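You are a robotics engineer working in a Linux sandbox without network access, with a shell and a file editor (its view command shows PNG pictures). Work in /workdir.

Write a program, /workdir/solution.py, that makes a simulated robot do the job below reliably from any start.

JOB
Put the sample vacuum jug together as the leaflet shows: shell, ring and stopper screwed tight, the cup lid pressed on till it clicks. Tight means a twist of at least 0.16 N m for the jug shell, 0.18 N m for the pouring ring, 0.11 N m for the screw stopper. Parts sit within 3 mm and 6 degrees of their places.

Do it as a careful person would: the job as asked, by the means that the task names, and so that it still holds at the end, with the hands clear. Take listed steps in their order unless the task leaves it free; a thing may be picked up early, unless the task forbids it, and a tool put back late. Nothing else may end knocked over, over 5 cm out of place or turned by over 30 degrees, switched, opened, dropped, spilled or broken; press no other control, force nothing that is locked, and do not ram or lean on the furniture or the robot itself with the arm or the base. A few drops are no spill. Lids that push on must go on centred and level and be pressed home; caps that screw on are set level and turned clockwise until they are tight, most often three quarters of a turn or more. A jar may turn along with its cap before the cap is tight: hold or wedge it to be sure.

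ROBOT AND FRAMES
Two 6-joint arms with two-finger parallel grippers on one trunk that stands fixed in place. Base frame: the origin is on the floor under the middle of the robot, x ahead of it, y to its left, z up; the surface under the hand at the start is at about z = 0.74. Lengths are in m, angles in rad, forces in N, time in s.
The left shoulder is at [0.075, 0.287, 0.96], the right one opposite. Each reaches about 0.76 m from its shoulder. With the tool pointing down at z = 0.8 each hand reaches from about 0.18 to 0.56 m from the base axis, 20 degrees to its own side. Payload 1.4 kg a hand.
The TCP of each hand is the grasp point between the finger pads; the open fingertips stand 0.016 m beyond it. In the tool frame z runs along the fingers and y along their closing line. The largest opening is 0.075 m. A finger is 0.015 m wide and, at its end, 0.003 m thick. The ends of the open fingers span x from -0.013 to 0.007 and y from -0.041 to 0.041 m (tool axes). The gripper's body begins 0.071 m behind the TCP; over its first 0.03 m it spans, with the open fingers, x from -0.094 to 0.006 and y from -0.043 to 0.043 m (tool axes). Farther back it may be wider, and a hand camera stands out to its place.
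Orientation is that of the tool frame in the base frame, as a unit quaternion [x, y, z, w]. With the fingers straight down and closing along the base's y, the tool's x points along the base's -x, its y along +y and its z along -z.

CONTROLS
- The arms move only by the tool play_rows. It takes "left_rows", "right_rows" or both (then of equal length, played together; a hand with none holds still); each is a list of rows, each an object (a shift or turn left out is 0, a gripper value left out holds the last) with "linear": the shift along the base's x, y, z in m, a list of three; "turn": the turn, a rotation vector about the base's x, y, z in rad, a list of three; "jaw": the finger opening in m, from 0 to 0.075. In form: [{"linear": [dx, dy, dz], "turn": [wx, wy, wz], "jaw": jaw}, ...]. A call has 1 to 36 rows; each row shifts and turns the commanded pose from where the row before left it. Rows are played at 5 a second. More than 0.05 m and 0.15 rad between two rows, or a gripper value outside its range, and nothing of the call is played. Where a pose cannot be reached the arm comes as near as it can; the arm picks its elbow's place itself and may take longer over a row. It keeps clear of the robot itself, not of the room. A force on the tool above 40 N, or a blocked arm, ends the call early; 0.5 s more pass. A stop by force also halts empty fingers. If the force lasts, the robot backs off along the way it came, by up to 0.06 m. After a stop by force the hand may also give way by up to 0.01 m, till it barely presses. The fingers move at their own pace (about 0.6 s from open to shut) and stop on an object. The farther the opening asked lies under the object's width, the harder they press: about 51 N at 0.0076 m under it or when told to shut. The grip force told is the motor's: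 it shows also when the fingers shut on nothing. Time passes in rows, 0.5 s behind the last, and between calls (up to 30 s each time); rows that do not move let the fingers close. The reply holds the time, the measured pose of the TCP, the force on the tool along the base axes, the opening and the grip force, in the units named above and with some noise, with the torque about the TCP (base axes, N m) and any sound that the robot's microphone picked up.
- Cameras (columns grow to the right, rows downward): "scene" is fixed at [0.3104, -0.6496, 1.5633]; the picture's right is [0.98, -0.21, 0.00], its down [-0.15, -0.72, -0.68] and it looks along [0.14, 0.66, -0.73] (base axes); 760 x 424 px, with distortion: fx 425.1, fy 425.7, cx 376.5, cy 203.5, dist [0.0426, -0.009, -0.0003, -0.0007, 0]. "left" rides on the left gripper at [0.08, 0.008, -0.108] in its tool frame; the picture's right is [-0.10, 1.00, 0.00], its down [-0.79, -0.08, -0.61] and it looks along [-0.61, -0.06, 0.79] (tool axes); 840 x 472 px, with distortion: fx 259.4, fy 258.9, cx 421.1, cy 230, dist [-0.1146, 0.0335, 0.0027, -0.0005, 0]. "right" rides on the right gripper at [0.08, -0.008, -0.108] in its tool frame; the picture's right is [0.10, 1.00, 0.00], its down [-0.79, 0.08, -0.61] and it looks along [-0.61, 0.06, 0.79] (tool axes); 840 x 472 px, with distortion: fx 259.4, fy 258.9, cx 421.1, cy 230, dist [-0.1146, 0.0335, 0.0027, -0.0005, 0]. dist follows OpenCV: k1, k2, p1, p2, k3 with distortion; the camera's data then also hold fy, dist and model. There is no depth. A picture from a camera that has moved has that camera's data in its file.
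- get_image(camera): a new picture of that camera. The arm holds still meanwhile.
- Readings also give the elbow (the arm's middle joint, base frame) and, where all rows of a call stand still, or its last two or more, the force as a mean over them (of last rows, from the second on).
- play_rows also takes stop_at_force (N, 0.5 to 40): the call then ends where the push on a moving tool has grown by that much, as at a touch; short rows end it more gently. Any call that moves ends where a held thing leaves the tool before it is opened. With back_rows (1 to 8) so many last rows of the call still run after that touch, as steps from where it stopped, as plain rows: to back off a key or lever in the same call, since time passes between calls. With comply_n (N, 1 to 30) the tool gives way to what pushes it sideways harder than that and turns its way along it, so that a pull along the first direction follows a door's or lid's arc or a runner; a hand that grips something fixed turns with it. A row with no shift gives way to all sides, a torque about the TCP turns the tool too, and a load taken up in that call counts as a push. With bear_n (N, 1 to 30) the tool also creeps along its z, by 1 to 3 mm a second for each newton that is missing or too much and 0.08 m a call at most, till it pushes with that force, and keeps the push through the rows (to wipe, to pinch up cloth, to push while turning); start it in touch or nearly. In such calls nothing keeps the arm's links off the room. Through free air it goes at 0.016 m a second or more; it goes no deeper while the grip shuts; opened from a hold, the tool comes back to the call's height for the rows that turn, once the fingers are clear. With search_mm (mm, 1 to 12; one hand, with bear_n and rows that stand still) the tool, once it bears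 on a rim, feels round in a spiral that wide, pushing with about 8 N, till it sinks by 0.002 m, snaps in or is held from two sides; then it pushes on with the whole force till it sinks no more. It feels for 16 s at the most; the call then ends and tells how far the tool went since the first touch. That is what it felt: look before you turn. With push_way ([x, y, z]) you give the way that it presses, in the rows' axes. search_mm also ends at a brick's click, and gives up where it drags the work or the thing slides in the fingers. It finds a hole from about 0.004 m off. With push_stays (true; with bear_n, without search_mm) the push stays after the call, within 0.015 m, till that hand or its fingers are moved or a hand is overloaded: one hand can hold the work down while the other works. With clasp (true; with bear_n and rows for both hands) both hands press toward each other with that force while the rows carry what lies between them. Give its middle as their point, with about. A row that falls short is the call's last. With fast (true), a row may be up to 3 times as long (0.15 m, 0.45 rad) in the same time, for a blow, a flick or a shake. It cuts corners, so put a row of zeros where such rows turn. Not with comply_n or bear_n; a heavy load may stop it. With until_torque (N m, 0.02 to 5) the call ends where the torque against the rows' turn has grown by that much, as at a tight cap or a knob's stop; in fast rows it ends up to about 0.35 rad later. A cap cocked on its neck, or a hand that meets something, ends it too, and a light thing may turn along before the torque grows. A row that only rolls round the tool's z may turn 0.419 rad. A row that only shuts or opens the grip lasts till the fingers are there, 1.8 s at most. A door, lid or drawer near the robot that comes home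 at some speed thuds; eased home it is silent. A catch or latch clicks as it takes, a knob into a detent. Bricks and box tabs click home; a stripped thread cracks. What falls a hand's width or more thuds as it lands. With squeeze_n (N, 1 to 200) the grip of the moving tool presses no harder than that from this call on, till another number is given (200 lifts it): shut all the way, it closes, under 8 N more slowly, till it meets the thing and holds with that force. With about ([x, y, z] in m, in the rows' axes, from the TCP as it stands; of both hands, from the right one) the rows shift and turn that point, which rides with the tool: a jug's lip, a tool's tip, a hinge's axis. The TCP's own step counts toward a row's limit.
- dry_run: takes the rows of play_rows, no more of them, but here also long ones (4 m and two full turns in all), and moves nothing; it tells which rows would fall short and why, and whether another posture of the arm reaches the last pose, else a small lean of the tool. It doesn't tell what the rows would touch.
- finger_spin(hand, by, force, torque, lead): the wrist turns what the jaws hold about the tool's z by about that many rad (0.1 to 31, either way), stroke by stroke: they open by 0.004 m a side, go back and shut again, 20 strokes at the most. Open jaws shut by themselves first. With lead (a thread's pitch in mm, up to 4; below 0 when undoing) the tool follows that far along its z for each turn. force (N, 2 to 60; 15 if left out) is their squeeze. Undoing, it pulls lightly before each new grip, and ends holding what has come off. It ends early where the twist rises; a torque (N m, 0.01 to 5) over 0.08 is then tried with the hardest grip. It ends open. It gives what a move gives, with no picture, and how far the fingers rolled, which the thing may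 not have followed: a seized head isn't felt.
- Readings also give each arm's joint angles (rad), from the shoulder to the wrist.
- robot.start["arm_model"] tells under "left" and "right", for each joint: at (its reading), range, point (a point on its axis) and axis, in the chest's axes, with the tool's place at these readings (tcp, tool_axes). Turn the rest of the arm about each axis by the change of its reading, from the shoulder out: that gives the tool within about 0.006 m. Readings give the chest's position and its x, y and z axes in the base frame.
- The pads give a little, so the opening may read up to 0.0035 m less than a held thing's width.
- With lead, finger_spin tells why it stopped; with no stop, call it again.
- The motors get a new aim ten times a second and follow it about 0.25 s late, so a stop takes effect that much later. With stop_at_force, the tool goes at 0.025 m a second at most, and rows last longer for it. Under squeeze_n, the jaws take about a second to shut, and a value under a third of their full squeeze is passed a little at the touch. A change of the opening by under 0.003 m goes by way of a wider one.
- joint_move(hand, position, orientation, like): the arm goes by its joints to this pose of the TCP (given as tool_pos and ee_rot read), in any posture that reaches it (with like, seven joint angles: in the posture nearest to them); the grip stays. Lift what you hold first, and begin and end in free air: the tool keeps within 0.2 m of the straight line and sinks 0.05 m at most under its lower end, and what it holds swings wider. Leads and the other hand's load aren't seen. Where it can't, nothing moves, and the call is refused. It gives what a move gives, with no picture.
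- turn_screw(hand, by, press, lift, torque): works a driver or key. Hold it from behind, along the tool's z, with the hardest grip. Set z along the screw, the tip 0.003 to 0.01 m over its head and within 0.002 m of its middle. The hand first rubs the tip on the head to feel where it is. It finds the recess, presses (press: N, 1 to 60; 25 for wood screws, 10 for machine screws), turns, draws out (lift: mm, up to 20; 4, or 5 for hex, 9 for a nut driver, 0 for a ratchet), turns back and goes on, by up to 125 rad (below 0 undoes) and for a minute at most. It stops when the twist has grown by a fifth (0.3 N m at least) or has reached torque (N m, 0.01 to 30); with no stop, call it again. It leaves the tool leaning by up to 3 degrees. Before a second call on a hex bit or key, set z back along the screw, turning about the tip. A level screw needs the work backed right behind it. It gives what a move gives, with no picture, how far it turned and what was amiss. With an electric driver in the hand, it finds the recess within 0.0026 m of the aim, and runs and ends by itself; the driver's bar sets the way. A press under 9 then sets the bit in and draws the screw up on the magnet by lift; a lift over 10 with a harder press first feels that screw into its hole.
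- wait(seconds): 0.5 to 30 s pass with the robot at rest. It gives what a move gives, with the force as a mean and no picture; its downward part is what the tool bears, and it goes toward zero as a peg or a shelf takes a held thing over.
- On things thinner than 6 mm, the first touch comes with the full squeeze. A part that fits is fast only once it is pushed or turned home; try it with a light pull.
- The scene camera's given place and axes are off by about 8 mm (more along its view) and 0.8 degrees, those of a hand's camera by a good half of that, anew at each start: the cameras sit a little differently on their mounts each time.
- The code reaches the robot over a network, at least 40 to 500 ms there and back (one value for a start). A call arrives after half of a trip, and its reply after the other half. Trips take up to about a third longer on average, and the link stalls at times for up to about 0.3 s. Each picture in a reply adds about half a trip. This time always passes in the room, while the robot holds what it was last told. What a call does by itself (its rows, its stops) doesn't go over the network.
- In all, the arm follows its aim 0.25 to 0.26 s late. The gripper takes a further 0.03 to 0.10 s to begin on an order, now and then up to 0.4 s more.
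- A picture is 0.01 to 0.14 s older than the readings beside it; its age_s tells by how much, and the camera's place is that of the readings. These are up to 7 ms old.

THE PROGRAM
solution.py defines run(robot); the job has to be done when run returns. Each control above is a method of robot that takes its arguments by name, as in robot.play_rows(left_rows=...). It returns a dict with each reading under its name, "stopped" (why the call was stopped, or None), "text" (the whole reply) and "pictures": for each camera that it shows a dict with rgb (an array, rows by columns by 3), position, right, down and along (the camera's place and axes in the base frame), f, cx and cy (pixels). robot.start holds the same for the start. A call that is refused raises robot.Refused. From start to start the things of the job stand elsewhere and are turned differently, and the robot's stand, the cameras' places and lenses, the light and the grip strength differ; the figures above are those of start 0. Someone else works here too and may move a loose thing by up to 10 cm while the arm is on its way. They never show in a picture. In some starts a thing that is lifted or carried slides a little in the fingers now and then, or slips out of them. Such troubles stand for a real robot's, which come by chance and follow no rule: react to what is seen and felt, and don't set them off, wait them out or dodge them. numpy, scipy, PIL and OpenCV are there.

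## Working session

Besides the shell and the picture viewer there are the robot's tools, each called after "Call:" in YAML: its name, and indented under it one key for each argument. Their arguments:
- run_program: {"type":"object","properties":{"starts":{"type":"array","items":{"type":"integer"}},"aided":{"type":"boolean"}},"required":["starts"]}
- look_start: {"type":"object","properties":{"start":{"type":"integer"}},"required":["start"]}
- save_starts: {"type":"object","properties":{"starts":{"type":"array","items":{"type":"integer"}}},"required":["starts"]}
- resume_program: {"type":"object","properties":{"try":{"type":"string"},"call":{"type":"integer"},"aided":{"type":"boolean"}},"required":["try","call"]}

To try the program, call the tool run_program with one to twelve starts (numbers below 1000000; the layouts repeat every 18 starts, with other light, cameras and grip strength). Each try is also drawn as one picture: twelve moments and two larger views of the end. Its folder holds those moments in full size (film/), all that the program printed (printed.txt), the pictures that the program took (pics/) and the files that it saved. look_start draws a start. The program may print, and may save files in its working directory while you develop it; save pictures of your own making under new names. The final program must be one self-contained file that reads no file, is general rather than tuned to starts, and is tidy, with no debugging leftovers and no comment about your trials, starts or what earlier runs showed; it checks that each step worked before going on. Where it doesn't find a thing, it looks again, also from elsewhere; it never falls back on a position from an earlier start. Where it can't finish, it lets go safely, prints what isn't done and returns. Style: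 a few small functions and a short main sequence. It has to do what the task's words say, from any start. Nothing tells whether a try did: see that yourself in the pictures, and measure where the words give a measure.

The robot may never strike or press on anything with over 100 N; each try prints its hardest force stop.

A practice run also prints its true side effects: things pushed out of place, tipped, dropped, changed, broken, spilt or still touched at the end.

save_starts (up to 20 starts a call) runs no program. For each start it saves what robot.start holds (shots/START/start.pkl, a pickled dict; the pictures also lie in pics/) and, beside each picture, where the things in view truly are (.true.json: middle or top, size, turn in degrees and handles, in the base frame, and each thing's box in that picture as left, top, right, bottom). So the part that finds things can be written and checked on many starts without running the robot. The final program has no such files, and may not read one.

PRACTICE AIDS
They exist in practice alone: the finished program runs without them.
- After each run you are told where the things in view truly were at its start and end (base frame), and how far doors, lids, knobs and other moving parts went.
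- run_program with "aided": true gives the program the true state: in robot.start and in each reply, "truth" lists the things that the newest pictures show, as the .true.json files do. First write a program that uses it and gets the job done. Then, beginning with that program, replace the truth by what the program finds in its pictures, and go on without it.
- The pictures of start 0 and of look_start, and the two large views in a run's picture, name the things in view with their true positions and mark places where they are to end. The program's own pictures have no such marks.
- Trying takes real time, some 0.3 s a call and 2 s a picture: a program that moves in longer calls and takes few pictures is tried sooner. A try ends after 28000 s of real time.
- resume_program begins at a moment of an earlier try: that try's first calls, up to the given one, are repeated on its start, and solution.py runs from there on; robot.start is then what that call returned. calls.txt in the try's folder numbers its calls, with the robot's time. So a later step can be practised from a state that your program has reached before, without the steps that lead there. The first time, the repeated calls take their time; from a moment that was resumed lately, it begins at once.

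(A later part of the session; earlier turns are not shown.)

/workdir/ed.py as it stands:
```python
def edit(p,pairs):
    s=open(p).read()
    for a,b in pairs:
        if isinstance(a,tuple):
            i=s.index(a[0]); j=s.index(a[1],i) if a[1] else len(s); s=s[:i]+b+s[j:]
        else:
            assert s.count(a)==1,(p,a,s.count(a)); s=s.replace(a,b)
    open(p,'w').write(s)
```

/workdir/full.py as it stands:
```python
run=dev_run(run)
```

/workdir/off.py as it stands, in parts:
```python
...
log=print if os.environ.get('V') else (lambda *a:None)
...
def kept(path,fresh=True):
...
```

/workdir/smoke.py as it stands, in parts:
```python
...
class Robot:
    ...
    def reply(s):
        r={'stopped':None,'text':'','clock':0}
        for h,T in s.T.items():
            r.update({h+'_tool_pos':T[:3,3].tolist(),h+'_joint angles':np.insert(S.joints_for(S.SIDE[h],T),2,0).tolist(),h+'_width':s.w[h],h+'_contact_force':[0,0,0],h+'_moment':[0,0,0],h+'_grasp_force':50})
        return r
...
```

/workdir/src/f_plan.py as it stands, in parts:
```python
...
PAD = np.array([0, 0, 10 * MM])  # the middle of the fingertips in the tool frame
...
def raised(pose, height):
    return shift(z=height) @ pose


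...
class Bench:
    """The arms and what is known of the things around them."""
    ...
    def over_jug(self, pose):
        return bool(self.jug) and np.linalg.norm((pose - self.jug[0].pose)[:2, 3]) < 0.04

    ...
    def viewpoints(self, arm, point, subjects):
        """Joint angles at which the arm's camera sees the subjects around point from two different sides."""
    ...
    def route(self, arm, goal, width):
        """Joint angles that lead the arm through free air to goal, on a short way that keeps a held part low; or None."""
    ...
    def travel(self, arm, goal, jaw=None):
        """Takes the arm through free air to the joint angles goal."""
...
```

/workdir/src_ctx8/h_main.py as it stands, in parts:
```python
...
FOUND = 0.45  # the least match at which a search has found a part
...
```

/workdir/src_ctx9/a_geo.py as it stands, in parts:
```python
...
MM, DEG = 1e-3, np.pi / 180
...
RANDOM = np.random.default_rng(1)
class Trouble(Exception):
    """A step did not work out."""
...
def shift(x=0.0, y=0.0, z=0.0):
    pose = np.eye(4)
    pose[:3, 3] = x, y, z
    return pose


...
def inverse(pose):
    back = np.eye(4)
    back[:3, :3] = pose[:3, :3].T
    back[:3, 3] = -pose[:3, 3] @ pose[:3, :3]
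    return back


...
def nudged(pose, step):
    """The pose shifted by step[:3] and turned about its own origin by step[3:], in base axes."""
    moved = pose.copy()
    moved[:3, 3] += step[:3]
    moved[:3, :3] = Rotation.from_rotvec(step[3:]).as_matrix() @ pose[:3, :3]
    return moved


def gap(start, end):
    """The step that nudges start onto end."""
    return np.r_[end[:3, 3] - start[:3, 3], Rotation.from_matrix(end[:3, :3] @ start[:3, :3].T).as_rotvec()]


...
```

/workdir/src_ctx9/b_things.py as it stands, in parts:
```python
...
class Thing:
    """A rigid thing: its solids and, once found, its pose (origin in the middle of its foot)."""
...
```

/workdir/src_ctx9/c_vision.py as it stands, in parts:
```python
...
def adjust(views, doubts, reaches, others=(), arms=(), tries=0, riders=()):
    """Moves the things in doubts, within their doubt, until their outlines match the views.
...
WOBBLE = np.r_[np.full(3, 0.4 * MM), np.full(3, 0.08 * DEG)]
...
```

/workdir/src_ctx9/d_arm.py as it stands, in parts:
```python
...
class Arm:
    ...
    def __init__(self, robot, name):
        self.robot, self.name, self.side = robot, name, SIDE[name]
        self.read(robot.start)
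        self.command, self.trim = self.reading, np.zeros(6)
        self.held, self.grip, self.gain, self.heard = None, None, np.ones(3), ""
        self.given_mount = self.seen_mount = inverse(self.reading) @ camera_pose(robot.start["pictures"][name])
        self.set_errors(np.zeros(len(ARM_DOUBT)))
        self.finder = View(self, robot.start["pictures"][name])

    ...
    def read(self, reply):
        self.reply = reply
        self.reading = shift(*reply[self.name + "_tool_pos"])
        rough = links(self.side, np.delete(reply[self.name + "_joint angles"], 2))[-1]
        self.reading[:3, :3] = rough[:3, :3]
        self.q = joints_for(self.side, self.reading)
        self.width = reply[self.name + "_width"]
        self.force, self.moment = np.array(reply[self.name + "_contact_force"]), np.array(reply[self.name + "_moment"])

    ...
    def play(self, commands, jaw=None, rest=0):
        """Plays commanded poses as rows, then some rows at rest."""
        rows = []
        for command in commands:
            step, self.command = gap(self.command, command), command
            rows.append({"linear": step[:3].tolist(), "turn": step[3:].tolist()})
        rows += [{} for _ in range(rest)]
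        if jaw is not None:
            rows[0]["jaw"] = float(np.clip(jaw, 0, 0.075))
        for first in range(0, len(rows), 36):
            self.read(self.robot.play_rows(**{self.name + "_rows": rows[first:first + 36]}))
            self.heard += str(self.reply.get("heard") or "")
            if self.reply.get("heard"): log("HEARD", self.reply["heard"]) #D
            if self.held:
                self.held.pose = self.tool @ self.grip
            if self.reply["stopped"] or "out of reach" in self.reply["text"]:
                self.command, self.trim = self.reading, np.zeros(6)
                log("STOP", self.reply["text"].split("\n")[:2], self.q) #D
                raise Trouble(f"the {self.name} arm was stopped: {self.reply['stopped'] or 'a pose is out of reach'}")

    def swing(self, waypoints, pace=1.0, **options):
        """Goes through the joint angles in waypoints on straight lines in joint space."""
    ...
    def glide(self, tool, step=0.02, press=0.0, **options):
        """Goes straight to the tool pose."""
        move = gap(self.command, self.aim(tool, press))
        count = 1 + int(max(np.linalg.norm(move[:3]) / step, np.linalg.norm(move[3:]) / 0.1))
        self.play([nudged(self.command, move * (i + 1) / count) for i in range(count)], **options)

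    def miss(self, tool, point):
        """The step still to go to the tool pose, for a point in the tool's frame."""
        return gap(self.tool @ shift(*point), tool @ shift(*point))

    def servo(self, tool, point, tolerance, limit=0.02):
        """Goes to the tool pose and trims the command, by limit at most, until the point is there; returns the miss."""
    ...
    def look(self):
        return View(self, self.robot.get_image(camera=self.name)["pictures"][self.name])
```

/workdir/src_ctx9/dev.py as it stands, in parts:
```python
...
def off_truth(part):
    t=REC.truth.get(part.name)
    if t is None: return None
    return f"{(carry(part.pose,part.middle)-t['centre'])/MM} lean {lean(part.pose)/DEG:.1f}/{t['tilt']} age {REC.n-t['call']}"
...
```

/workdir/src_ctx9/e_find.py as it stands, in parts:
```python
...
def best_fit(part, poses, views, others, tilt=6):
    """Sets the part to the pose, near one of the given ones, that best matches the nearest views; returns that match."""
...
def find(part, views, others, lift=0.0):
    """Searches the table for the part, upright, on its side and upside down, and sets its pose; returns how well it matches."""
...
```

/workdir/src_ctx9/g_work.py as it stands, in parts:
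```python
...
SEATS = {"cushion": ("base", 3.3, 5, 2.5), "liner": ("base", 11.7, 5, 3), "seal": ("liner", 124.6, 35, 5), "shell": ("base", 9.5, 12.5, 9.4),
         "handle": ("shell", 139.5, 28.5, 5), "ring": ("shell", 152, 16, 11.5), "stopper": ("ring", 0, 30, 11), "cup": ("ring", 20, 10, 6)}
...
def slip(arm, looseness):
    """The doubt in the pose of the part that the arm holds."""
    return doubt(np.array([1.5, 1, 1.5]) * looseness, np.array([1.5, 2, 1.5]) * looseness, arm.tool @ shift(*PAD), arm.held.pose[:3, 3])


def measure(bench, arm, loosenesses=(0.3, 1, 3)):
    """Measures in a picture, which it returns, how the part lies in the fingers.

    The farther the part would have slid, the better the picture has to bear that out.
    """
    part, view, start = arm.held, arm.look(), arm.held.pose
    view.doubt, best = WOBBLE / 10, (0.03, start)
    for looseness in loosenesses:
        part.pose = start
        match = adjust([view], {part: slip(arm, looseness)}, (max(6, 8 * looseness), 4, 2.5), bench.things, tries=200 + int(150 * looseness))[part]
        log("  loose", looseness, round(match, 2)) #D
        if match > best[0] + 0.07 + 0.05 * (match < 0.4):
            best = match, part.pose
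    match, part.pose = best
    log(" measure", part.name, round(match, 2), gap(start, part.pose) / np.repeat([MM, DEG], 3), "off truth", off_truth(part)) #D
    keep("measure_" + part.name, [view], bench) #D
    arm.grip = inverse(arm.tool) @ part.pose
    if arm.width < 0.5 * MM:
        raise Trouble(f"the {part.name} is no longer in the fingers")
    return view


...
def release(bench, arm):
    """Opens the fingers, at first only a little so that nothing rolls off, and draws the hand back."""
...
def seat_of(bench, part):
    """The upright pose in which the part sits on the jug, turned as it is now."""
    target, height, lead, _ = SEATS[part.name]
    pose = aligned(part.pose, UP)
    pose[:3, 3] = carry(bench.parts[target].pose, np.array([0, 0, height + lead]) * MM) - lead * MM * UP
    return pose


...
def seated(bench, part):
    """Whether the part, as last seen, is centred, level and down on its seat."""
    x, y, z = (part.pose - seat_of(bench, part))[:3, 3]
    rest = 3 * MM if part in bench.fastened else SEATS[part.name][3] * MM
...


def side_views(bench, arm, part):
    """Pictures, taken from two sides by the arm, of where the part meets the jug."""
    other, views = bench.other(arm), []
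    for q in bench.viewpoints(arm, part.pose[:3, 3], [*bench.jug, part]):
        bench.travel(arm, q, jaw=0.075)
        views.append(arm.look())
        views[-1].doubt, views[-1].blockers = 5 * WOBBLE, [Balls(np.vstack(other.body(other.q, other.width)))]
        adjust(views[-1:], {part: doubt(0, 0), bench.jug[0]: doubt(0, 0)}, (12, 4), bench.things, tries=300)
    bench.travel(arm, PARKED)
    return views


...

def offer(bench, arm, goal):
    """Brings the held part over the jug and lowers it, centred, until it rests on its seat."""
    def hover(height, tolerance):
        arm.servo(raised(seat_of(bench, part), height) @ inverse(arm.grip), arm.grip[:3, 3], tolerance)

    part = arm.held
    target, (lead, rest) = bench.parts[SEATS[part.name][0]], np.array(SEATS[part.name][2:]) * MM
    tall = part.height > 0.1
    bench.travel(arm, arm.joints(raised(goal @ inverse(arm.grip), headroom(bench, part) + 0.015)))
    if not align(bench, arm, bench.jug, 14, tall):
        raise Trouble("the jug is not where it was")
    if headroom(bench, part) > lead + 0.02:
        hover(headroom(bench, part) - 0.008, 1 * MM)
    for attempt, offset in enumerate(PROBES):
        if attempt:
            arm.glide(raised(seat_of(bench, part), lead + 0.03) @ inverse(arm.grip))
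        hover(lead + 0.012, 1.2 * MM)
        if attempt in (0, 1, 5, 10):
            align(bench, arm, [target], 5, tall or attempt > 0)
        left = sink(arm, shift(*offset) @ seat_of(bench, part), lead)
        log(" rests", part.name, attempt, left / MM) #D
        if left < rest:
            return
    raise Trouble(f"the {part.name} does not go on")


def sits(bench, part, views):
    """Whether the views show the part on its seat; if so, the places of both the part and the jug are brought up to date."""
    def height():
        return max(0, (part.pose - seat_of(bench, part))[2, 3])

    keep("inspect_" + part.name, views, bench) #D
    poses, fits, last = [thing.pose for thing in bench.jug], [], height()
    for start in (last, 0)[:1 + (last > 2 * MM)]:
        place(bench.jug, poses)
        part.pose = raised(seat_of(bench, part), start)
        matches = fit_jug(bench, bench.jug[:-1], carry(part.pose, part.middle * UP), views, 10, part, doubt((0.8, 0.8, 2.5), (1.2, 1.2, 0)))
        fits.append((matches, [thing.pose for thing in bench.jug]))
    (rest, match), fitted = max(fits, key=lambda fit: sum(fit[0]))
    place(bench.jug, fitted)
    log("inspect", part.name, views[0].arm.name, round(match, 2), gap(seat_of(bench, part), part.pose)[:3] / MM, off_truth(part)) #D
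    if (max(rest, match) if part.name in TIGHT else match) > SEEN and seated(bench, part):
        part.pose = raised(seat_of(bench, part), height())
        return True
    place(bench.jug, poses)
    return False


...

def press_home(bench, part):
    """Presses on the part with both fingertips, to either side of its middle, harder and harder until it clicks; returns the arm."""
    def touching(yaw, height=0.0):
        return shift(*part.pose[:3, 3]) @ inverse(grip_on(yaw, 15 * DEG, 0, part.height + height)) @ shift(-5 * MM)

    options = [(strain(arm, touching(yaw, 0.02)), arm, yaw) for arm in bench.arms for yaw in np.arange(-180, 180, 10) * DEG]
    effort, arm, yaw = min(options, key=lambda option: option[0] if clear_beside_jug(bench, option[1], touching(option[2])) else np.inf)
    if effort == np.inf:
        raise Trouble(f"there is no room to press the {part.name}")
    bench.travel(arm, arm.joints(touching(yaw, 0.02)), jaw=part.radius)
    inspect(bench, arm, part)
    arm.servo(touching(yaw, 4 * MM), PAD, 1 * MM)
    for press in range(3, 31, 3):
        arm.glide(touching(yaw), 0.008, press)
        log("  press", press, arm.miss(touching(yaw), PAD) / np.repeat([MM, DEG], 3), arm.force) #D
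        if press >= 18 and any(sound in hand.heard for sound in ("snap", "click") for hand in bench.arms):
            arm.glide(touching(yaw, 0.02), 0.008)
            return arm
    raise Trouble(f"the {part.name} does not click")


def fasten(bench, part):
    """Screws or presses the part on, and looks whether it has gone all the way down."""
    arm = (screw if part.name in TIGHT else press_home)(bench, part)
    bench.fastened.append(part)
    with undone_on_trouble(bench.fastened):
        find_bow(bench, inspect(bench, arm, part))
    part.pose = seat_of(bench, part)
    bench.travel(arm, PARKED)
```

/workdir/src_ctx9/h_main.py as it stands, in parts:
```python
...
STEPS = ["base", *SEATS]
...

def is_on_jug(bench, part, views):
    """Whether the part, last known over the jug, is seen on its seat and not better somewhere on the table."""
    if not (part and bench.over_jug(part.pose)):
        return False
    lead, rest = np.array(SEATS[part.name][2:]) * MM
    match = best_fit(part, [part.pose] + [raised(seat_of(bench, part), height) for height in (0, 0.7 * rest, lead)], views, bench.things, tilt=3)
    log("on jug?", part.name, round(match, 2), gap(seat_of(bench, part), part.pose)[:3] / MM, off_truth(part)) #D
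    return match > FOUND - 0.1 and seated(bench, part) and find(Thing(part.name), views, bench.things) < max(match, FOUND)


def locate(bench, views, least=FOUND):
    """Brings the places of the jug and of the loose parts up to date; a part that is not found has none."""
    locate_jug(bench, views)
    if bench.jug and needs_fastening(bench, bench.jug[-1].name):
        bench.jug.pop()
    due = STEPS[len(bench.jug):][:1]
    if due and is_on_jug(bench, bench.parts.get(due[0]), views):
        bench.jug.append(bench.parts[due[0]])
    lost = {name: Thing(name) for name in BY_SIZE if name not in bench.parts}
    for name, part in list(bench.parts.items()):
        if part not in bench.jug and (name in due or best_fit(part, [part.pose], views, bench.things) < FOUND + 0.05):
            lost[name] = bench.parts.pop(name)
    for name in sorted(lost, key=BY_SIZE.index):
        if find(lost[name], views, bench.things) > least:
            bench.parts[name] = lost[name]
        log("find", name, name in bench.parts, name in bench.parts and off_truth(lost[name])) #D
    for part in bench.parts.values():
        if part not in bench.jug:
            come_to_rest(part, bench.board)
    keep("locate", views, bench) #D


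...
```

```bash
cd /workdir; python3 - <<'E'
from ed import edit
edit('src/g_work.py',[
(('''    part, view, start = arm.held, arm.look(), arm.held.pose
''','''    match, part.pose = best
'''),'''    def fit(pose, looseness):
        part.pose = pose
        reaches = max(6, 8 * looseness), 4, 2.5
        return adjust([view], {part: slip(arm, looseness)}, reaches, bench.things, tries=200 + int(150 * looseness))[part], part.pose

    part, view, start, pad = arm.held, arm.look(), arm.held.pose, arm.tool @ shift(*PAD)
    view.doubt, best = WOBBLE / 10, (0.03, start)
    fits = [fit(start, looseness) for looseness in loosenesses]
    if part.name == "handle":  # it can swing far on its thin bow
        swings = [pad @ nudged(np.eye(4), step) @ inverse(pad) for step in RANDOM.normal(size=(70, 6)) * np.repeat([2 * MM, 11 * DEG], 3)]
        match, pose = max((fit(swing @ start, 3) for swing in swings), key=lambda found: found[0])
        fits.append((match - 0.05, pose))
    log("  loose", np.round([m for m, _ in fits], 2)) #D
    for match, pose in fits:
        if match > best[0] + 0.07 + 0.05 * (match < 0.4):
            best = match, pose
'''),
('''    tall = part.height > 0.1
''','''    tall = part.height > 0.1
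    for hand in bench.arms:
        hand.heard = ""
'''),
('''        if left < rest:
''','''        if left < rest or part.name == "cup" and clicked(bench):
'''),
('''    offer(bench, arm, goal)
    release(bench, arm)
    for hand in bench.arms:
        hand.heard = ""
''','''    offer(bench, arm, goal)
    if part.name == "cup":
        bear_down(bench, arm, arm.tool, 21)
    release(bench, arm)
'''),
('''def press_home(bench, part):
    """Presses on the part with both fingertips, to either side of its middle, harder and harder until it clicks; returns the arm."""
''','''def clicked(bench):
    return any(sound in arm.heard for sound in ("snap", "click") for arm in bench.arms)


def bear_down(bench, arm, tool, most):
    """Presses down at the tool pose, harder and harder up to most newtons, until the cup has clicked and is well home."""
    for press in range(6, most + 1, 3):
        arm.glide(tool, 0.008, press)
        log("  press", press, arm.miss(tool, PAD) / np.repeat([MM, DEG], 3), arm.force) #D
        if press >= 15 and clicked(bench):
            break


def press_home(bench, part):
    """Presses on the part with both fingertips, to either side of its middle; returns the arm."""
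'''),
(('''    arm.servo(touching(yaw, 4 * MM), PAD, 1 * MM)
''','''

def fasten('''),'''    arm.servo(touching(yaw, 8 * MM), PAD, 1 * MM)
    bear_down(bench, arm, touching(yaw), 30)
    arm.glide(touching(yaw, 0.02), 0.008)
    if not clicked(bench):
        raise Trouble(f"the {part.name} does not click")
    return arm
'''),
('''    for q in bench.viewpoints(arm, part.pose[:3, 3], [*bench.jug, part]):
        bench.travel(arm, q, jaw=0.075)
''','''    for q in bench.viewpoints(arm, part.pose[:3, 3], [*bench.jug, part]):
        if not (waypoints := bench.route(arm, q, 0.075)):
            continue
        arm.swing(waypoints, jaw=0.075)
'''),
])
edit('src/d_arm.py',[
('''        self.read(robot.start)
        self.command, self.trim = self.reading, np.zeros(6)
        self.held, self.grip, self.gain, self.heard = None, None, np.ones(3), ""
''','''        self.held, self.grip, self.gain, self.heard = None, None, np.ones(3), ""
        self.read(robot.start)
        self.command, self.trim = self.reading, np.zeros(6)
'''),
('''        self.reply = reply
''','''        self.reply = reply
        self.heard += str(reply.get("heard") or "")
'''),
('''            self.heard += str(self.reply.get("heard") or "")
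''',''),
])
E
sed -n '/^def measure/,/^def shut_on/p;/^def press_home/,/^def fasten/p' src/g_work.py | grep -v '#D'
cat > t81.py <<'E'
from off import *
# false "on the jug" matches for the due part when it is really elsewhere
for run in sys.argv[1:]:
    for f in sorted(glob.glob(f'runs/{run}/keep/*_locate.pkl'))[1:7]:
        views,things,truth=kept(f); b=Bench.__new__(Bench); b.board=things[0]; b.parts={t.name:t for t in things[1:]}; b.fastened=[]
        base=b.parts['base']; b.jug=[b.parts[n] for n in STEPS if n in b.parts and np.linalg.norm((b.parts[n].pose-base.pose)[:2,3])<0.01]
        if len(b.jug)==9: continue
        n=STEPS[len(b.jug)]; p=Thing(n,b.jug[-1].pose); lead,rest=np.array(SEATS[n][2:])*MM
        m=best_fit(p,[raised(seat_of(b,p),h) for h in (0,0.7*rest,lead)],views,b.things,tilt=3)
        print(run,f.split('/')[-1][:4],n,'%.2f'%m,seated(b,p),end=' | ',flush=True)
E
(OMP_NUM_THREADS=1 timeout 570 python3 t81.py 020_start9{0,2,3,4,5,6,7,8,9} > /tmp/a.txt 2>&1 &  OMP_NUM_THREADS=1 timeout 570 python3 t81.py 020_start10{0,1} 018_start{72,73,75,77,80,82,83,84,85,87,88,89} > /tmp/b.txt 2>&1; wait); cat /tmp/a.txt /tmp/b.txt | sed 's/0.._start//g'; grep -h "on jug?" runs/0{18,20}_*/out.txt | cut -c1-32 | awk '{printf "%s %s | ",$4,$5}'
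```

```text
def measure(bench, arm, loosenesses=(0.3, 1, 3)):
    """Measures in a picture, which it returns, how the part lies in the fingers.

    The farther the part would have slid, the better the picture has to bear that out.
    """
    def fit(pose, looseness):
        part.pose = pose
        reaches = max(6, 8 * looseness), 4, 2.5
        return adjust([view], {part: slip(arm, looseness)}, reaches, bench.things, tries=200 + int(150 * looseness))[part], part.pose

    part, view, start, pad = arm.held, arm.look(), arm.held.pose, arm.tool @ shift(*PAD)
    view.doubt, best = WOBBLE / 10, (0.03, start)
    fits = [fit(start, looseness) for looseness in loosenesses]
    if part.name == "handle":  # it can swing far on its thin bow
        swings = [pad @ nudged(np.eye(4), step) @ inverse(pad) for step in RANDOM.normal(size=(70, 6)) * np.repeat([2 * MM, 11 * DEG], 3)]
        match, pose = max((fit(swing @ start, 3) for swing in swings), key=lambda found: found[0])
        fits.append((match - 0.05, pose))
    for match, pose in fits:
        if match > best[0] + 0.07 + 0.05 * (match < 0.4):
            best = match, pose
    match, part.pose = best
    arm.grip = inverse(arm.tool) @ part.pose
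    if arm.width < 0.5 * MM:
        raise Trouble(f"the {part.name} is no longer in the fingers")
    return view


def shut_on(arm, part, width):
def press_home(bench, part):
    """Presses on the part with both fingertips, to either side of its middle; returns the arm."""
    def touching(yaw, height=0.0):
        return shift(*part.pose[:3, 3]) @ inverse(grip_on(yaw, 15 * DEG, 0, part.height + height)) @ shift(-5 * MM)

    options = [(strain(arm, touching(yaw, 0.02)), arm, yaw) for arm in bench.arms for yaw in np.arange(-180, 180, 10) * DEG]
    effort, arm, yaw = min(options, key=lambda option: option[0] if clear_beside_jug(bench, option[1], touching(option[2])) else np.inf)
    if effort == np.inf:
        raise Trouble(f"there is no room to press the {part.name}")
    bench.travel(arm, arm.joints(touching(yaw, 0.02)), jaw=part.radius)
    inspect(bench, arm, part)
    arm.servo(touching(yaw, 8 * MM), PAD, 1 * MM)
    bear_down(bench, arm, touching(yaw), 30)
    arm.glide(touching(yaw, 0.02), 0.008)
    if not clicked(bench):
        raise Trouble(f"the {part.name} does not click")
    return arm


def fasten(bench, part):
90 490_ handle 0.08 True | 92 613_ stopper 0.36 True | 93 274_ shell 0.07 True | 93 309_ shell 0.08 False | 94 089_ cushion 0.00 True | 95 458_ handle 0.09 True | 95 493_ handle 0.08 False | 95 639_ stopper 0.35 True | 96 138_ liner 0.14 False | 96 209_ liner 0.16 False | 96 391_ shell 0.07 True | 97 391_ handle 0.10 False | 97 493_ ring 0.28 False | 98 431_ handle 0.09 True | 99 153_ liner 0.12 False | 99 217_ liner 0.13 False | 99 588_ ring 0.25 False | 100 102_ cushion 0.00 True | 101 1000 cup 0.02 False | 101 1030 cup 0.02 False | 101 1060 cup 0.01 False | 101 1093 cup 0.01 False | 101 1123 cup 0.01 False | 101 1153 cup 0.01 False | 73 448_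 handle 0.06 True | 75 394_ handle 0.13 True | 75 473_ ring 0.27 False | 77 426_ handle 0.11 False | 80 405_ handle 0.17 False | 80 473_ handle 0.18 True | 80 775_ cup 0.00 True | 82 369_ handle 0.24 True | 83 078_ cushion 0.00 True | 83 140_ cushion 0.00 True | 83 184_ cushion 0.00 True | 84 062_ cushion 0.00 True | 85 424_ handle 0.17 True | 85 751_ cup 0.01 True | 85 864_ cup 0.01 False | 87 1157 cup 0.02 True | 87 232_ shell 0.04 False | 87 847_ cup 0.01 True | 88 420_ handle 0.09 True | 89 408_ handle 0.15 False | 89 456_ handle 0.14 False | stopper 0.6 | stopper 0.56 | stopper 0.57 | cup 0.65 | cup 0.62 | cup 0.64 | cup 0.72 | cup 0.63 | cup 0.64 | ring 0.66 | handle 0.67 | 
```

```bash
cd /workdir; python3 - <<'E'
from ed import edit
edit('src/h_main.py',[
(('''def is_on_jug(''','''def locate(bench, views'''),'''def look_on_jug(bench, name, views, least):
    """Counts a part that is missing, or was last over the jug, as mounted if it shows on its seat better than on the table."""
    part = bench.parts.get(name) or Thing(name, bench.jug[-1].pose)
    if bench.over_jug(part.pose):
        lead, rest = np.array(SEATS[name][2:]) * MM
        poses = [raised(seat_of(bench, part), height) for height in (0, 0.7 * rest, lead)] + [part.pose] * (name in bench.parts)
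        match = best_fit(part, poses, views, bench.things, tilt=3)
        log("on jug?", part.name, round(match, 2), gap(seat_of(bench, part), part.pose)[:3] / MM, off_truth(part)) #D
        if match > least and seated(bench, part) and find(Thing(name), views, bench.things) < max(match, FOUND):
            bench.parts[name] = part
            bench.jug.append(part)


'''),
('''    if due and is_on_jug(bench, bench.parts.get(due[0]), views):
        bench.jug.append(bench.parts[due[0]])
''','''    if due and bench.jug:
        look_on_jug(bench, due[0], views, least)
'''),
])
E
sed -n '/^def locate(bench/,/^def withdraw/p' src/h_main.py | grep -v '#D'; ./build.sh full.py; (OMP_NUM_THREADS=1 timeout 500 python3 smoke.py 020_start91 360 2 shell_fast > /tmp/a.txt 2>&1 &  OMP_NUM_THREADS=1 timeout 500 python3 smoke.py 016_start40 860 2 stopper_fast > /tmp/b.txt 2>&1; wait); tail -n 4 /tmp/a.txt /tmp/b.txt | cut -c1-200
```

```text
def locate(bench, views, least=FOUND):
    """Brings the places of the jug and of the loose parts up to date; a part that is not found has none."""
    locate_jug(bench, views)
    if bench.jug and needs_fastening(bench, bench.jug[-1].name):
        bench.jug.pop()
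    due = STEPS[len(bench.jug):][:1]
    if due and bench.jug:
        look_on_jug(bench, due[0], views, least)
    lost = {name: Thing(name) for name in BY_SIZE if name not in bench.parts}
    for name, part in list(bench.parts.items()):
        if part not in bench.jug and (name in due or best_fit(part, [part.pose], views, bench.things) < FOUND + 0.05):
            lost[name] = bench.parts.pop(name)
    for name in sorted(lost, key=BY_SIZE.index):
        if find(lost[name], views, bench.things) > least:
            bench.parts[name] = lost[name]
    for part in bench.parts.values():
        if part not in bench.jug:
            come_to_rest(part, bench.board)


def withdraw(bench):
==> /tmp/a.txt <==
EXC
200



==> /tmp/b.txt <==
EXC
80
```

```bash
cd /workdir; OMP_NUM_THREADS=1 timeout 500 python3 smoke.py 016_start40 860 8 stopper_fast | cut -c1-200;  OMP_NUM_THREADS=1 timeout 500 python3 smoke.py 020_start91 360 8 shell_fast | cut -c1-200
```

```text
EXC
79
    ~~~~~~^^^^^^^^^^^^^^^^^^^^^^^^^^
  File "/workdir/solution.py", line 1699, in fasten
    arm = (screw if part.name in TIGHT else press_home)(bench, part)
  File "/workdir/solution.py", line 1693, in press_home
    raise Trouble(f"the {part.name} does not click")
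solution.Trouble: the cup does not click


EXC
200
    ~~~~~~^^^^^^^^^^^^^^^^^^^^^^^^^^
  File "/workdir/solution.py", line 1699, in fasten
    arm = (screw if part.name in TIGHT else press_home)(bench, part)
  File "/workdir/solution.py", line 1662, in screw
    raise Trouble(f"the {part.name} does not come tight")
solution.Trouble: the ring does not come tight
```

```bash
cd /workdir; sed -i 's/log("inspect", part.name, views\[0\].arm.name/log("inspect", part.name, views and views[0].arm.name/' src/g_work.py; ./build.sh full.py
```

```text
(no output)
```

Call:
run_program:
  starts: [102,103,104,105,106,107,108,109,110,111,112,113]
  aided: true

```text
start 102: the program ran to its end; ended at 1395 s after 875 calls; force stops 0; side effects: none; picture: runs/022_start102/film.png
truly, at the start (base frame, m): rubber cushion middle [0.37, 0.209, 0.751], turned 59.0 degrees; silvered glass liner middle [0.49, 0.599, 0.779], turned 2.0 degrees; neck seal middle [0.403, -0.027, 0.755], turned -89.0 degrees; jug handle middle [0.635, -0.157, 0.771], turned 72.0 degrees; jug shell middle [0.58, 0.285, 0.833], turned -13.0 degrees; pouring ring middle [0.425, -0.253, 0.764], turned -62.0 degrees; screw stopper middle [0.455, -0.384, 0.772], turned -45.0 degrees; cup lid middle [0.565, -0.312, 0.766], turned -76.0 degrees; tea towel middle [0.323, -0.497, 0.78], its own corners [[0.295, -0.464, 0.745], [0.418, -0.542, 0.745], [0.387, -0.458, 0.745], [0.222, -0.471, 0.745]], 17% lying open; blue towel tub middle [0.34, -0.515, 0.767], turned -90.0 degrees; jug base middle [0.505, 0.02, 0.76], turned -90.0 degrees; grey work board middle [0.555, 0.02, 0.8], turned -90.0 degrees
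truly, at the end (base frame, m): jug handle middle [0.292, -0.032, 0.851], turned -47.0 degrees; jug shell middle [0.272, -0.011, 0.834], turned -1.0 degrees; pouring ring middle [0.272, -0.011, 0.917], turned -65.0 degrees; screw stopper middle [0.272, -0.011, 0.925], turned 28.0 degrees; cup lid middle [0.272, -0.011, 0.939], turned -17.0 degrees; tea towel middle [0.323, -0.497, 0.78], its own corners [[0.295, -0.464, 0.745], [0.418, -0.542, 0.745], [0.387, -0.458, 0.745], [0.222, -0.471, 0.745]], 17% lying open; blue towel tub middle [0.34, -0.515, 0.767], turned -90.0 degrees
The jug is put together.

start 103: the program ran to its end; ended at 1512 s after 928 calls; force stops 0; side effects: none; picture: runs/022_start103/film.png
truly, at the start (base frame, m): rubber cushion middle [0.547, 0.216, 0.755], turned 34.0 degrees; silvered glass liner middle [0.567, 0.085, 0.829], turned 121.0 degrees; neck seal middle [0.326, -0.103, 0.746], turned 101.0 degrees; jug handle middle [0.663, -0.211, 0.763], turned -126.0 degrees; jug shell middle [0.414, 0.343, 0.831], turned 57.0 degrees; pouring ring middle [0.581, -0.428, 0.764], turned 78.0 degrees; screw stopper middle [0.465, -0.381, 0.772], turned 163.0 degrees; cup lid middle [0.279, -0.184, 0.757], turned -93.0 degrees; tea towel middle [0.323, -0.597, 0.78], its own corners [[0.295, -0.564, 0.745], [0.418, -0.642, 0.745], [0.387, -0.558, 0.745], [0.222, -0.571, 0.745]], 17% lying open; blue towel tub middle [0.34, -0.615, 0.767], turned -90.0 degrees; jug base middle [0.505, -0.08, 0.76], turned -90.0 degrees; grey work board middle [0.555, -0.08, 0.8], turned -90.0 degrees
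truly, at the end (base frame, m): silvered glass liner middle [0.275, -0.011, 0.832], turned -71.0 degrees; jug handle middle [0.246, -0.011, 0.851], turned 179.0 degrees; jug shell middle [0.274, -0.011, 0.834], turned 19.0 degrees; pouring ring middle [0.274, -0.011, 0.917], turned 75.0 degrees; screw stopper middle [0.274, -0.011, 0.925], turned -156.0 degrees; cup lid middle [0.274, -0.011, 0.939], turned -94.0 degrees; tea towel middle [0.323, -0.597, 0.78], its own corners [[0.295, -0.564, 0.745], [0.418, -0.642, 0.745], [0.387, -0.558, 0.745], [0.222, -0.571, 0.745]], 17% lying open; blue towel tub middle [0.34, -0.615, 0.767], turned -90.0 degrees
Trouble: the handle is not where it was.
Trouble: the right arm was stopped: stopped in row 15 (right hand): the held thing left the tool; the commanded pose is now the measured one.
The jug is put together.

start 104: the program ran to its end; ended at 1492 s after 948 calls; force stops 0; side effects: none; picture: runs/022_start104/film.png
truly, at the start (base frame, m): rubber cushion middle [0.455, 0.077, 0.755], turned 8.0 degrees; silvered glass liner middle [0.551, 0.123, 0.829], turned 180.0 degrees; neck seal middle [0.34, -0.036, 0.746], turned 37.0 degrees; jug handle middle [0.435, -0.355, 0.763], turned 59.0 degrees; jug shell middle [0.531, 0.336, 0.833], turned 124.0 degrees; pouring ring middle [0.642, -0.222, 0.764], turned -69.0 degrees; screw stopper middle [0.579, -0.373, 0.772], turned 83.0 degrees; cup lid middle [0.239, -0.264, 0.757], turned -109.0 degrees; tea towel middle [0.323, -0.547, 0.78], its own corners [[0.295, -0.514, 0.745], [0.418, -0.592, 0.745], [0.387, -0.508, 0.745], [0.222, -0.521, 0.745]], 17% lying open; blue towel tub middle [0.34, -0.565, 0.767], turned -90.0 degrees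; jug base middle [0.505, -0.03, 0.76], turned -90.0 degrees; grey work board middle [0.555, -0.03, 0.8], turned -90.0 degrees
truly, at the end (base frame, m): jug handle middle [0.26, 0.079, 0.851], turned 89.0 degrees; jug shell middle [0.26, 0.051, 0.834], turned 52.0 degrees; pouring ring middle [0.26, 0.051, 0.917], turned -92.0 degrees; cup lid middle [0.26, 0.051, 0.939], turned -81.0 degrees; tea towel middle [0.323, -0.547, 0.78], its own corners [[0.295, -0.514, 0.745], [0.418, -0.592, 0.745], [0.387, -0.508, 0.745], [0.222, -0.521, 0.745]], 17% lying open; blue towel tub middle [0.34, -0.565, 0.767], turned -90.0 degrees
Trouble: the right arm was stopped: stopped in row 1 (right hand): the held thing left the tool; the commanded pose is now the measured one.
Trouble: the fingers have not shut on the ring.
Trouble: the right arm was stopped: stopped in row 9 (right hand): the held thing left the tool; the commanded pose is now the measured one.
The jug is put together.

start 105: the program ran to its end; ended at 1401 s after 825 calls; force stops 0; side effects: none; picture: runs/022_start105/film.png
truly, at the start (base frame, m): rubber cushion middle [0.298, -0.021, 0.746], turned -8.0 degrees; silvered glass liner middle [0.585, 0.041, 0.829], turned -131.0 degrees; neck seal middle [0.465, 0.03, 0.755], turned 38.0 degrees; jug handle middle [0.526, -0.421, 0.763], turned 24.0 degrees; jug shell middle [0.543, 0.259, 0.833], turned -160.0 degrees; pouring ring middle [0.33, -0.37, 0.755], turned -35.0 degrees; screw stopper middle [0.29, -0.126, 0.763], turned 54.0 degrees; cup lid middle [0.382, -0.46, 0.763], turned -91.0 degrees; jug base middle [0.505, -0.08, 0.76], turned -90.0 degrees; grey work board middle [0.555, -0.08, 0.8], turned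 -90.0 degrees
truly, at the end (base frame, m): jug handle middle [0.256, 0.101, 0.851], turned 176.0 degrees; jug shell middle [0.284, 0.1, 0.834], turned 138.0 degrees; pouring ring middle [0.284, 0.1, 0.917], turned -70.0 degrees; cup lid middle [0.284, 0.1, 0.939], turned -17.0 degrees; tea towel middle [0.323, -0.597, 0.78], its own corners [[0.295, -0.564, 0.745], [0.418, -0.642, 0.745], [0.387, -0.558, 0.745], [0.222, -0.571, 0.745]], 17% lying open; blue towel tub middle [0.34, -0.615, 0.767], turned -90.0 degrees
Trouble: the handle is not where it was.
The jug is put together.

start 106: the program ran to its end; ended at 1727 s after 1014 calls; force stops 0; side effects: none; picture: runs/022_start106/film.png
truly, at the start (base frame, m): rubber cushion middle [0.318, 0.355, 0.746], turned -119.0 degrees; silvered glass liner middle [0.242, 0.248, 0.779], turned -91.0 degrees; neck seal middle [0.509, -0.19, 0.755], turned 81.0 degrees; jug handle middle [0.58, -0.028, 0.763], turned -155.0 degrees; jug shell middle [0.555, 0.414, 0.833], turned -152.0 degrees; pouring ring middle [0.411, -0.104, 0.764], turned -146.0 degrees; screw stopper middle [0.429, -0.201, 0.772], turned -94.0 degrees; cup lid middle [0.635, 0.072, 0.766], turned 129.0 degrees; tea towel middle [0.323, -0.297, 0.78], its own corners [[0.295, -0.264, 0.745], [0.418, -0.342, 0.745], [0.387, -0.258, 0.745], [0.222, -0.271, 0.745]], 17% lying open; blue towel tub middle [0.34, -0.315, 0.767], turned -90.0 degrees; jug base middle [0.505, 0.22, 0.76], turned -90.0 degrees; grey work board middle [0.555, 0.22, 0.8], turned -90.0 degrees
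truly, at the end (base frame, m): jug handle middle [0.274, -0.033, 0.851], turned -90.0 degrees; jug shell middle [0.274, -0.006, 0.834], turned -124.0 degrees; pouring ring middle [0.274, -0.006, 0.917], turned 167.0 degrees; cup lid middle [0.274, -0.006, 0.939], turned 144.0 degrees; tea towel middle [0.323, -0.297, 0.78], its own corners [[0.295, -0.264, 0.745], [0.418, -0.342, 0.745], [0.387, -0.258, 0.745], [0.222, -0.271, 0.745]], 17% lying open; blue towel tub middle [0.34, -0.315, 0.767], turned -90.0 degrees
Trouble: the liner is not where it was.
Trouble: the liner is not where it was.
Trouble: the left arm was stopped: a pose is out of reach.
Trouble: the liner is not where it was.
The jug is put together.

start 107: the program ran to its end; ended at 1318 s after 838 calls; force stops 0; side effects: none; picture: runs/022_start107/film.png
truly, at the start (base frame, m): rubber cushion middle [0.39, 0.01, 0.754], turned -135.0 degrees; silvered glass liner middle [0.401, 0.242, 0.829], turned -145.0 degrees; neck seal middle [0.441, 0.141, 0.755], turned -163.0 degrees; jug handle middle [0.616, -0.268, 0.763], turned -139.0 degrees; jug shell middle [0.521, 0.435, 0.833], turned -6.0 degrees; pouring ring middle [0.271, -0.25, 0.755], turned 163.0 degrees; screw stopper middle [0.61, -0.046, 0.772], turned -103.0 degrees; cup lid middle [0.466, -0.329, 0.766], turned -171.0 degrees; tea towel middle [0.323, -0.497, 0.78], its own corners [[0.295, -0.464, 0.745], [0.418, -0.542, 0.745], [0.387, -0.458, 0.745], [0.222, -0.471, 0.745]], 17% lying open; blue towel tub middle [0.34, -0.515, 0.767], turned -90.0 degrees; jug base middle [0.505, 0.02, 0.76], turned -90.0 degrees; grey work board middle [0.555, 0.02, 0.8], turned -90.0 degrees
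truly, at the end (base frame, m): jug handle middle [0.239, 0.004, 0.851], turned 156.0 degrees; jug shell middle [0.265, -0.007, 0.834], turned -22.0 degrees; pouring ring middle [0.265, -0.007, 0.917], turned 91.0 degrees; screw stopper middle [0.265, -0.007, 0.925], turned -91.0 degrees; cup lid middle [0.265, -0.007, 0.939], turned -109.0 degrees; tea towel middle [0.323, -0.497, 0.78], its own corners [[0.295, -0.464, 0.745], [0.418, -0.542, 0.745], [0.387, -0.458, 0.745], [0.222, -0.471, 0.745]], 17% lying open; blue towel tub middle [0.34, -0.515, 0.767], turned -90.0 degrees
Trouble: the cushion is not where it was.
The jug is put together.

start 108: the program ran to its end; ended at 1835 s after 1070 calls; force stops 0; side effects: none; picture: runs/022_start108/film.png
truly, at the start (base frame, m): rubber cushion middle [0.316, 0.157, 0.746], turned 92.0 degrees; silvered glass liner middle [0.602, 0.075, 0.829], turned 104.0 degrees; neck seal middle [0.351, -0.019, 0.746], turned 163.0 degrees; jug handle middle [0.682, -0.24, 0.767], turned 129.0 degrees; jug shell middle [0.532, 0.28, 0.833], turned 169.0 degrees; pouring ring middle [0.455, -0.227, 0.764], turned 115.0 degrees; screw stopper middle [0.581, -0.375, 0.772], turned -136.0 degrees; cup lid middle [0.296, -0.117, 0.757], turned 98.0 degrees; jug base middle [0.505, -0.08, 0.76], turned -90.0 degrees; grey work board middle [0.555, -0.08, 0.8], turned -90.0 degrees
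truly, at the end (base frame, m): jug handle middle [0.266, 0.068, 0.851], turned 103.0 degrees; jug shell middle [0.272, 0.041, 0.834], turned 155.0 degrees; pouring ring middle [0.272, 0.041, 0.917], turned 69.0 degrees; cup lid middle [0.272, 0.041, 0.939], turned 113.0 degrees; tea towel middle [0.323, -0.597, 0.78], its own corners [[0.295, -0.564, 0.745], [0.418, -0.642, 0.745], [0.387, -0.558, 0.745], [0.222, -0.571, 0.745]], 17% lying open; blue towel tub middle [0.34, -0.615, 0.767], turned -90.0 degrees
Trouble: the left arm was stopped: stopped in row 11 (left hand): the held thing left the tool; the commanded pose is now the measured one.
Trouble: the handle is no longer in the fingers.
Trouble: the left arm was stopped: stopped in row 1 (right hand): the held thing left the tool; the commanded pose is now the measured one.
Trouble: the right arm was stopped: a pose is out of reach.
Trouble: the right arm was stopped: stopped in row 1 (right hand): the held thing left the tool; the commanded pose is now the measured one.
Trouble: the right arm was stopped: stopped in row 5 (right hand): the held thing left the tool; the commanded pose is now the measured one.
The jug is put together.

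start 109: the program ran to its end; ended at 845 s after 422 calls; force stops 0; side effects: vj shell is still touched; picture: runs/022_start109/film.png
truly, at the start (base frame, m): rubber cushion middle [0.338, 0.317, 0.746], turned 167.0 degrees; silvered glass liner middle [0.635, 0.185, 0.829], turned 109.0 degrees; neck seal middle [0.367, 0.044, 0.746], turned 88.0 degrees; jug handle middle [0.729, 0.047, 0.765], turned -110.0 degrees; jug shell middle [0.545, 0.43, 0.833], turned 42.0 degrees; pouring ring middle [0.356, -0.125, 0.755], turned -143.0 degrees; screw stopper middle [0.384, -0.22, 0.763], turned 167.0 degrees; cup lid middle [0.401, -0.305, 0.757], turned -13.0 degrees; jug base middle [0.555, 0.02, 0.76], turned -90.0 degrees; grey work board middle [0.605, 0.02, 0.8], turned -90.0 degrees
truly, at the end (base frame, m): jug handle middle [0.301, 0.228, 0.762], turned 18.0 degrees; jug shell middle [0.242, -0.068, 0.834], turned 147.0 degrees; pouring ring middle [0.356, -0.125, 0.755], turned -143.0 degrees; screw stopper middle [0.384, -0.22, 0.763], turned 167.0 degrees; cup lid middle [0.401, -0.305, 0.757], turned -13.0 degrees; jug base middle [0.242, -0.068, 0.751], turned -127.0 degrees; tea towel middle [0.373, -0.497, 0.78], its own corners [[0.345, -0.464, 0.745], [0.468, -0.542, 0.745], [0.437, -0.458, 0.745], [0.272, -0.471, 0.745]], 17% lying open; blue towel tub middle [0.39, -0.515, 0.767], turned -90.0 degrees; grey work board middle [0.605, 0.02, 0.8], turned -90.0 degrees
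Trouble: the handle has not stayed where it was put.
Trouble: the left arm was stopped: a pose is out of reach.
Trouble: the left arm was stopped: a pose is out of reach.
Trouble: the left arm was stopped: a pose is out of reach.
Trouble: the left arm was stopped: a pose is out of reach.
Trouble: the left arm was stopped: a pose is out of reach.
Trouble: the left arm was stopped: a pose is out of reach.
Trouble: the left arm was stopped: a pose is out of reach.
Trouble: the left arm was stopped: a pose is out of reach.
Not done: handle, ring, stopper, cup

start 110: the program ran to its end; ended at 1179 s after 802 calls; force stops 0; side effects: none; picture: runs/022_start110/film.png
truly, at the start (base frame, m): rubber cushion middle [0.472, 0.086, 0.755], turned -90.0 degrees; silvered glass liner middle [0.583, 0.174, 0.829], turned -35.0 degrees; neck seal middle [0.281, -0.058, 0.746], turned -73.0 degrees; jug handle middle [0.605, -0.312, 0.763], turned 49.0 degrees; jug shell middle [0.402, 0.377, 0.829], turned 15.0 degrees; pouring ring middle [0.371, -0.336, 0.76], turned 179.0 degrees; screw stopper middle [0.496, -0.203, 0.772], turned -178.0 degrees; cup lid middle [0.552, -0.414, 0.766], turned 1.0 degrees; tea towel middle [0.323, -0.597, 0.78], its own corners [[0.295, -0.564, 0.745], [0.418, -0.642, 0.745], [0.387, -0.558, 0.745], [0.222, -0.571, 0.745]], 17% lying open; blue towel tub middle [0.34, -0.615, 0.767], turned -90.0 degrees; jug base middle [0.505, -0.08, 0.76], turned -90.0 degrees; grey work board middle [0.555, -0.08, 0.8], turned -90.0 degrees
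truly, at the end (base frame, m): jug handle middle [0.266, 0.094, 0.851], turned 118.0 degrees; jug shell middle [0.279, 0.07, 0.834], turned -13.0 degrees; pouring ring middle [0.279, 0.07, 0.917], turned 138.0 degrees; cup lid middle [0.279, 0.07, 0.939], turned 76.0 degrees; tea towel middle [0.323, -0.597, 0.78], its own corners [[0.295, -0.564, 0.745], [0.418, -0.642, 0.745], [0.387, -0.558, 0.745], [0.222, -0.571, 0.745]], 17% lying open; blue towel tub middle [0.34, -0.615, 0.767], turned -90.0 degrees
The jug is put together.

start 111: the program ran to its end; ended at 1468 s after 878 calls; force stops 0; side effects: none; picture: runs/022_start111/film.png
truly, at the start (base frame, m): rubber cushion middle [0.371, 0.208, 0.751], turned 79.0 degrees; silvered glass liner middle [0.537, 0.324, 0.829], turned 47.0 degrees; neck seal middle [0.548, 0.152, 0.755], turned 160.0 degrees; jug handle middle [0.524, -0.342, 0.763], turned -27.0 degrees; jug shell middle [0.364, 0.337, 0.83], turned -27.0 degrees; pouring ring middle [0.633, -0.065, 0.764], turned -15.0 degrees; screw stopper middle [0.217, -0.268, 0.763], turned 52.0 degrees; cup lid middle [0.303, -0.202, 0.757], turned 27.0 degrees; jug base middle [0.505, -0.03, 0.76], turned -90.0 degrees; grey work board middle [0.555, -0.03, 0.8], turned -90.0 degrees
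truly, at the end (base frame, m): silvered glass liner middle [0.274, -0.037, 0.832], turned -172.0 degrees; jug handle middle [0.273, -0.009, 0.851], turned 89.0 degrees; jug shell middle [0.274, -0.037, 0.834], turned -66.0 degrees; pouring ring middle [0.274, -0.037, 0.917], turned -84.0 degrees; screw stopper middle [0.274, -0.037, 0.925], turned -144.0 degrees; cup lid middle [0.274, -0.037, 0.939], turned 26.0 degrees; tea towel middle [0.323, -0.547, 0.78], its own corners [[0.295, -0.514, 0.745], [0.418, -0.592, 0.745], [0.387, -0.508, 0.745], [0.222, -0.521, 0.745]], 17% lying open; blue towel tub middle [0.34, -0.565, 0.767], turned -90.0 degrees
Trouble: the handle is not where it was.
Trouble: the right arm was stopped: stopped in row 12 (right hand): the held thing left the tool; the commanded pose is now the measured one.
The jug is put together.

start 112: the program ran to its end; ended at 1626 s after 1173 calls; force stops 0; side effects: none; picture: runs/022_start112/film.png
truly, at the start (base frame, m): rubber cushion middle [0.583, 0.043, 0.755], turned 131.0 degrees; silvered glass liner middle [0.627, -0.112, 0.829], turned 111.0 degrees; neck seal middle [0.48, 0.131, 0.755], turned -60.0 degrees; jug handle middle [0.674, -0.301, 0.761], turned -153.0 degrees; jug shell middle [0.364, 0.286, 0.83], turned -65.0 degrees; pouring ring middle [0.572, -0.437, 0.764], turned -34.0 degrees; screw stopper middle [0.34, -0.134, 0.763], turned 36.0 degrees; cup lid middle [0.37, -0.481, 0.762], turned -80.0 degrees; tea towel middle [0.323, -0.597, 0.78], its own corners [[0.295, -0.564, 0.745], [0.418, -0.642, 0.745], [0.387, -0.558, 0.745], [0.222, -0.571, 0.745]], 17% lying open; blue towel tub middle [0.34, -0.615, 0.767], turned -90.0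 degrees; jug base middle [0.505, -0.08, 0.76], turned -90.0 degrees; grey work board middle [0.555, -0.08, 0.8], turned -90.0 degrees
truly, at the end (base frame, m): jug handle middle [0.249, 0.024, 0.851], turned 149.0 degrees; jug shell middle [0.272, 0.01, 0.834], turned -123.0 degrees; pouring ring middle [0.272, 0.01, 0.917], turned -70.0 degrees; cup lid middle [0.272, 0.01, 0.939], turned 35.0 degrees; tea towel middle [0.323, -0.597, 0.78], its own corners [[0.295, -0.564, 0.745], [0.418, -0.642, 0.745], [0.387, -0.558, 0.745], [0.222, -0.571, 0.745]], 17% lying open; blue towel tub middle [0.34, -0.615, 0.767], turned -90.0 degrees
Trouble: the handle does not go on.
Trouble: the right arm was stopped: stopped in row 25 (right hand): the held thing left the tool; the commanded pose is now the measured one.
The jug is put together.

start 113: the program ran to its end; ended at 1443 s after 819 calls; force stops 0; side effects: none; picture: runs/022_start113/film.png
truly, at the start (base frame, m): rubber cushion middle [0.458, 0.325, 0.755], turned -73.0 degrees; silvered glass liner middle [0.573, 0.404, 0.829], turned -92.0 degrees; neck seal middle [0.403, 0.054, 0.755], turned -40.0 degrees; jug handle middle [0.681, 0.084, 0.768], turned -130.0 degrees; jug shell middle [0.45, 0.685, 0.83], turned 180.0 degrees; pouring ring middle [0.291, 0.215, 0.755], turned -158.0 degrees; screw stopper middle [0.493, -0.009, 0.772], turned 140.0 degrees; cup lid middle [0.512, -0.186, 0.766], turned 151.0 degrees; tea towel middle [0.323, -0.297, 0.78], its own corners [[0.295, -0.264, 0.745], [0.418, -0.342, 0.745], [0.387, -0.258, 0.745], [0.222, -0.271, 0.745]], 17% lying open; blue towel tub middle [0.34, -0.315, 0.767], turned -90.0 degrees; jug base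 middle [0.505, 0.22, 0.76], turned -90.0 degrees; grey work board middle [0.555, 0.22, 0.8], turned -90.0 degrees
truly, at the end (base frame, m): silvered glass liner middle [0.283, -0.015, 0.832], turned 96.0 degrees; jug handle middle [0.256, -0.018, 0.851], turned -176.0 degrees; jug shell middle [0.283, -0.016, 0.834], turned 143.0 degrees; pouring ring middle [0.283, -0.016, 0.917], turned 123.0 degrees; screw stopper middle [0.283, -0.016, 0.925], turned 135.0 degrees; cup lid middle [0.283, -0.016, 0.939], turned 166.0 degrees; tea towel middle [0.323, -0.297, 0.78], its own corners [[0.295, -0.264, 0.745], [0.418, -0.342, 0.745], [0.387, -0.258, 0.745], [0.222, -0.271, 0.745]], 17% lying open; blue towel tub middle [0.34, -0.315, 0.767], turned -90.0 degrees
The jug is put together.
```

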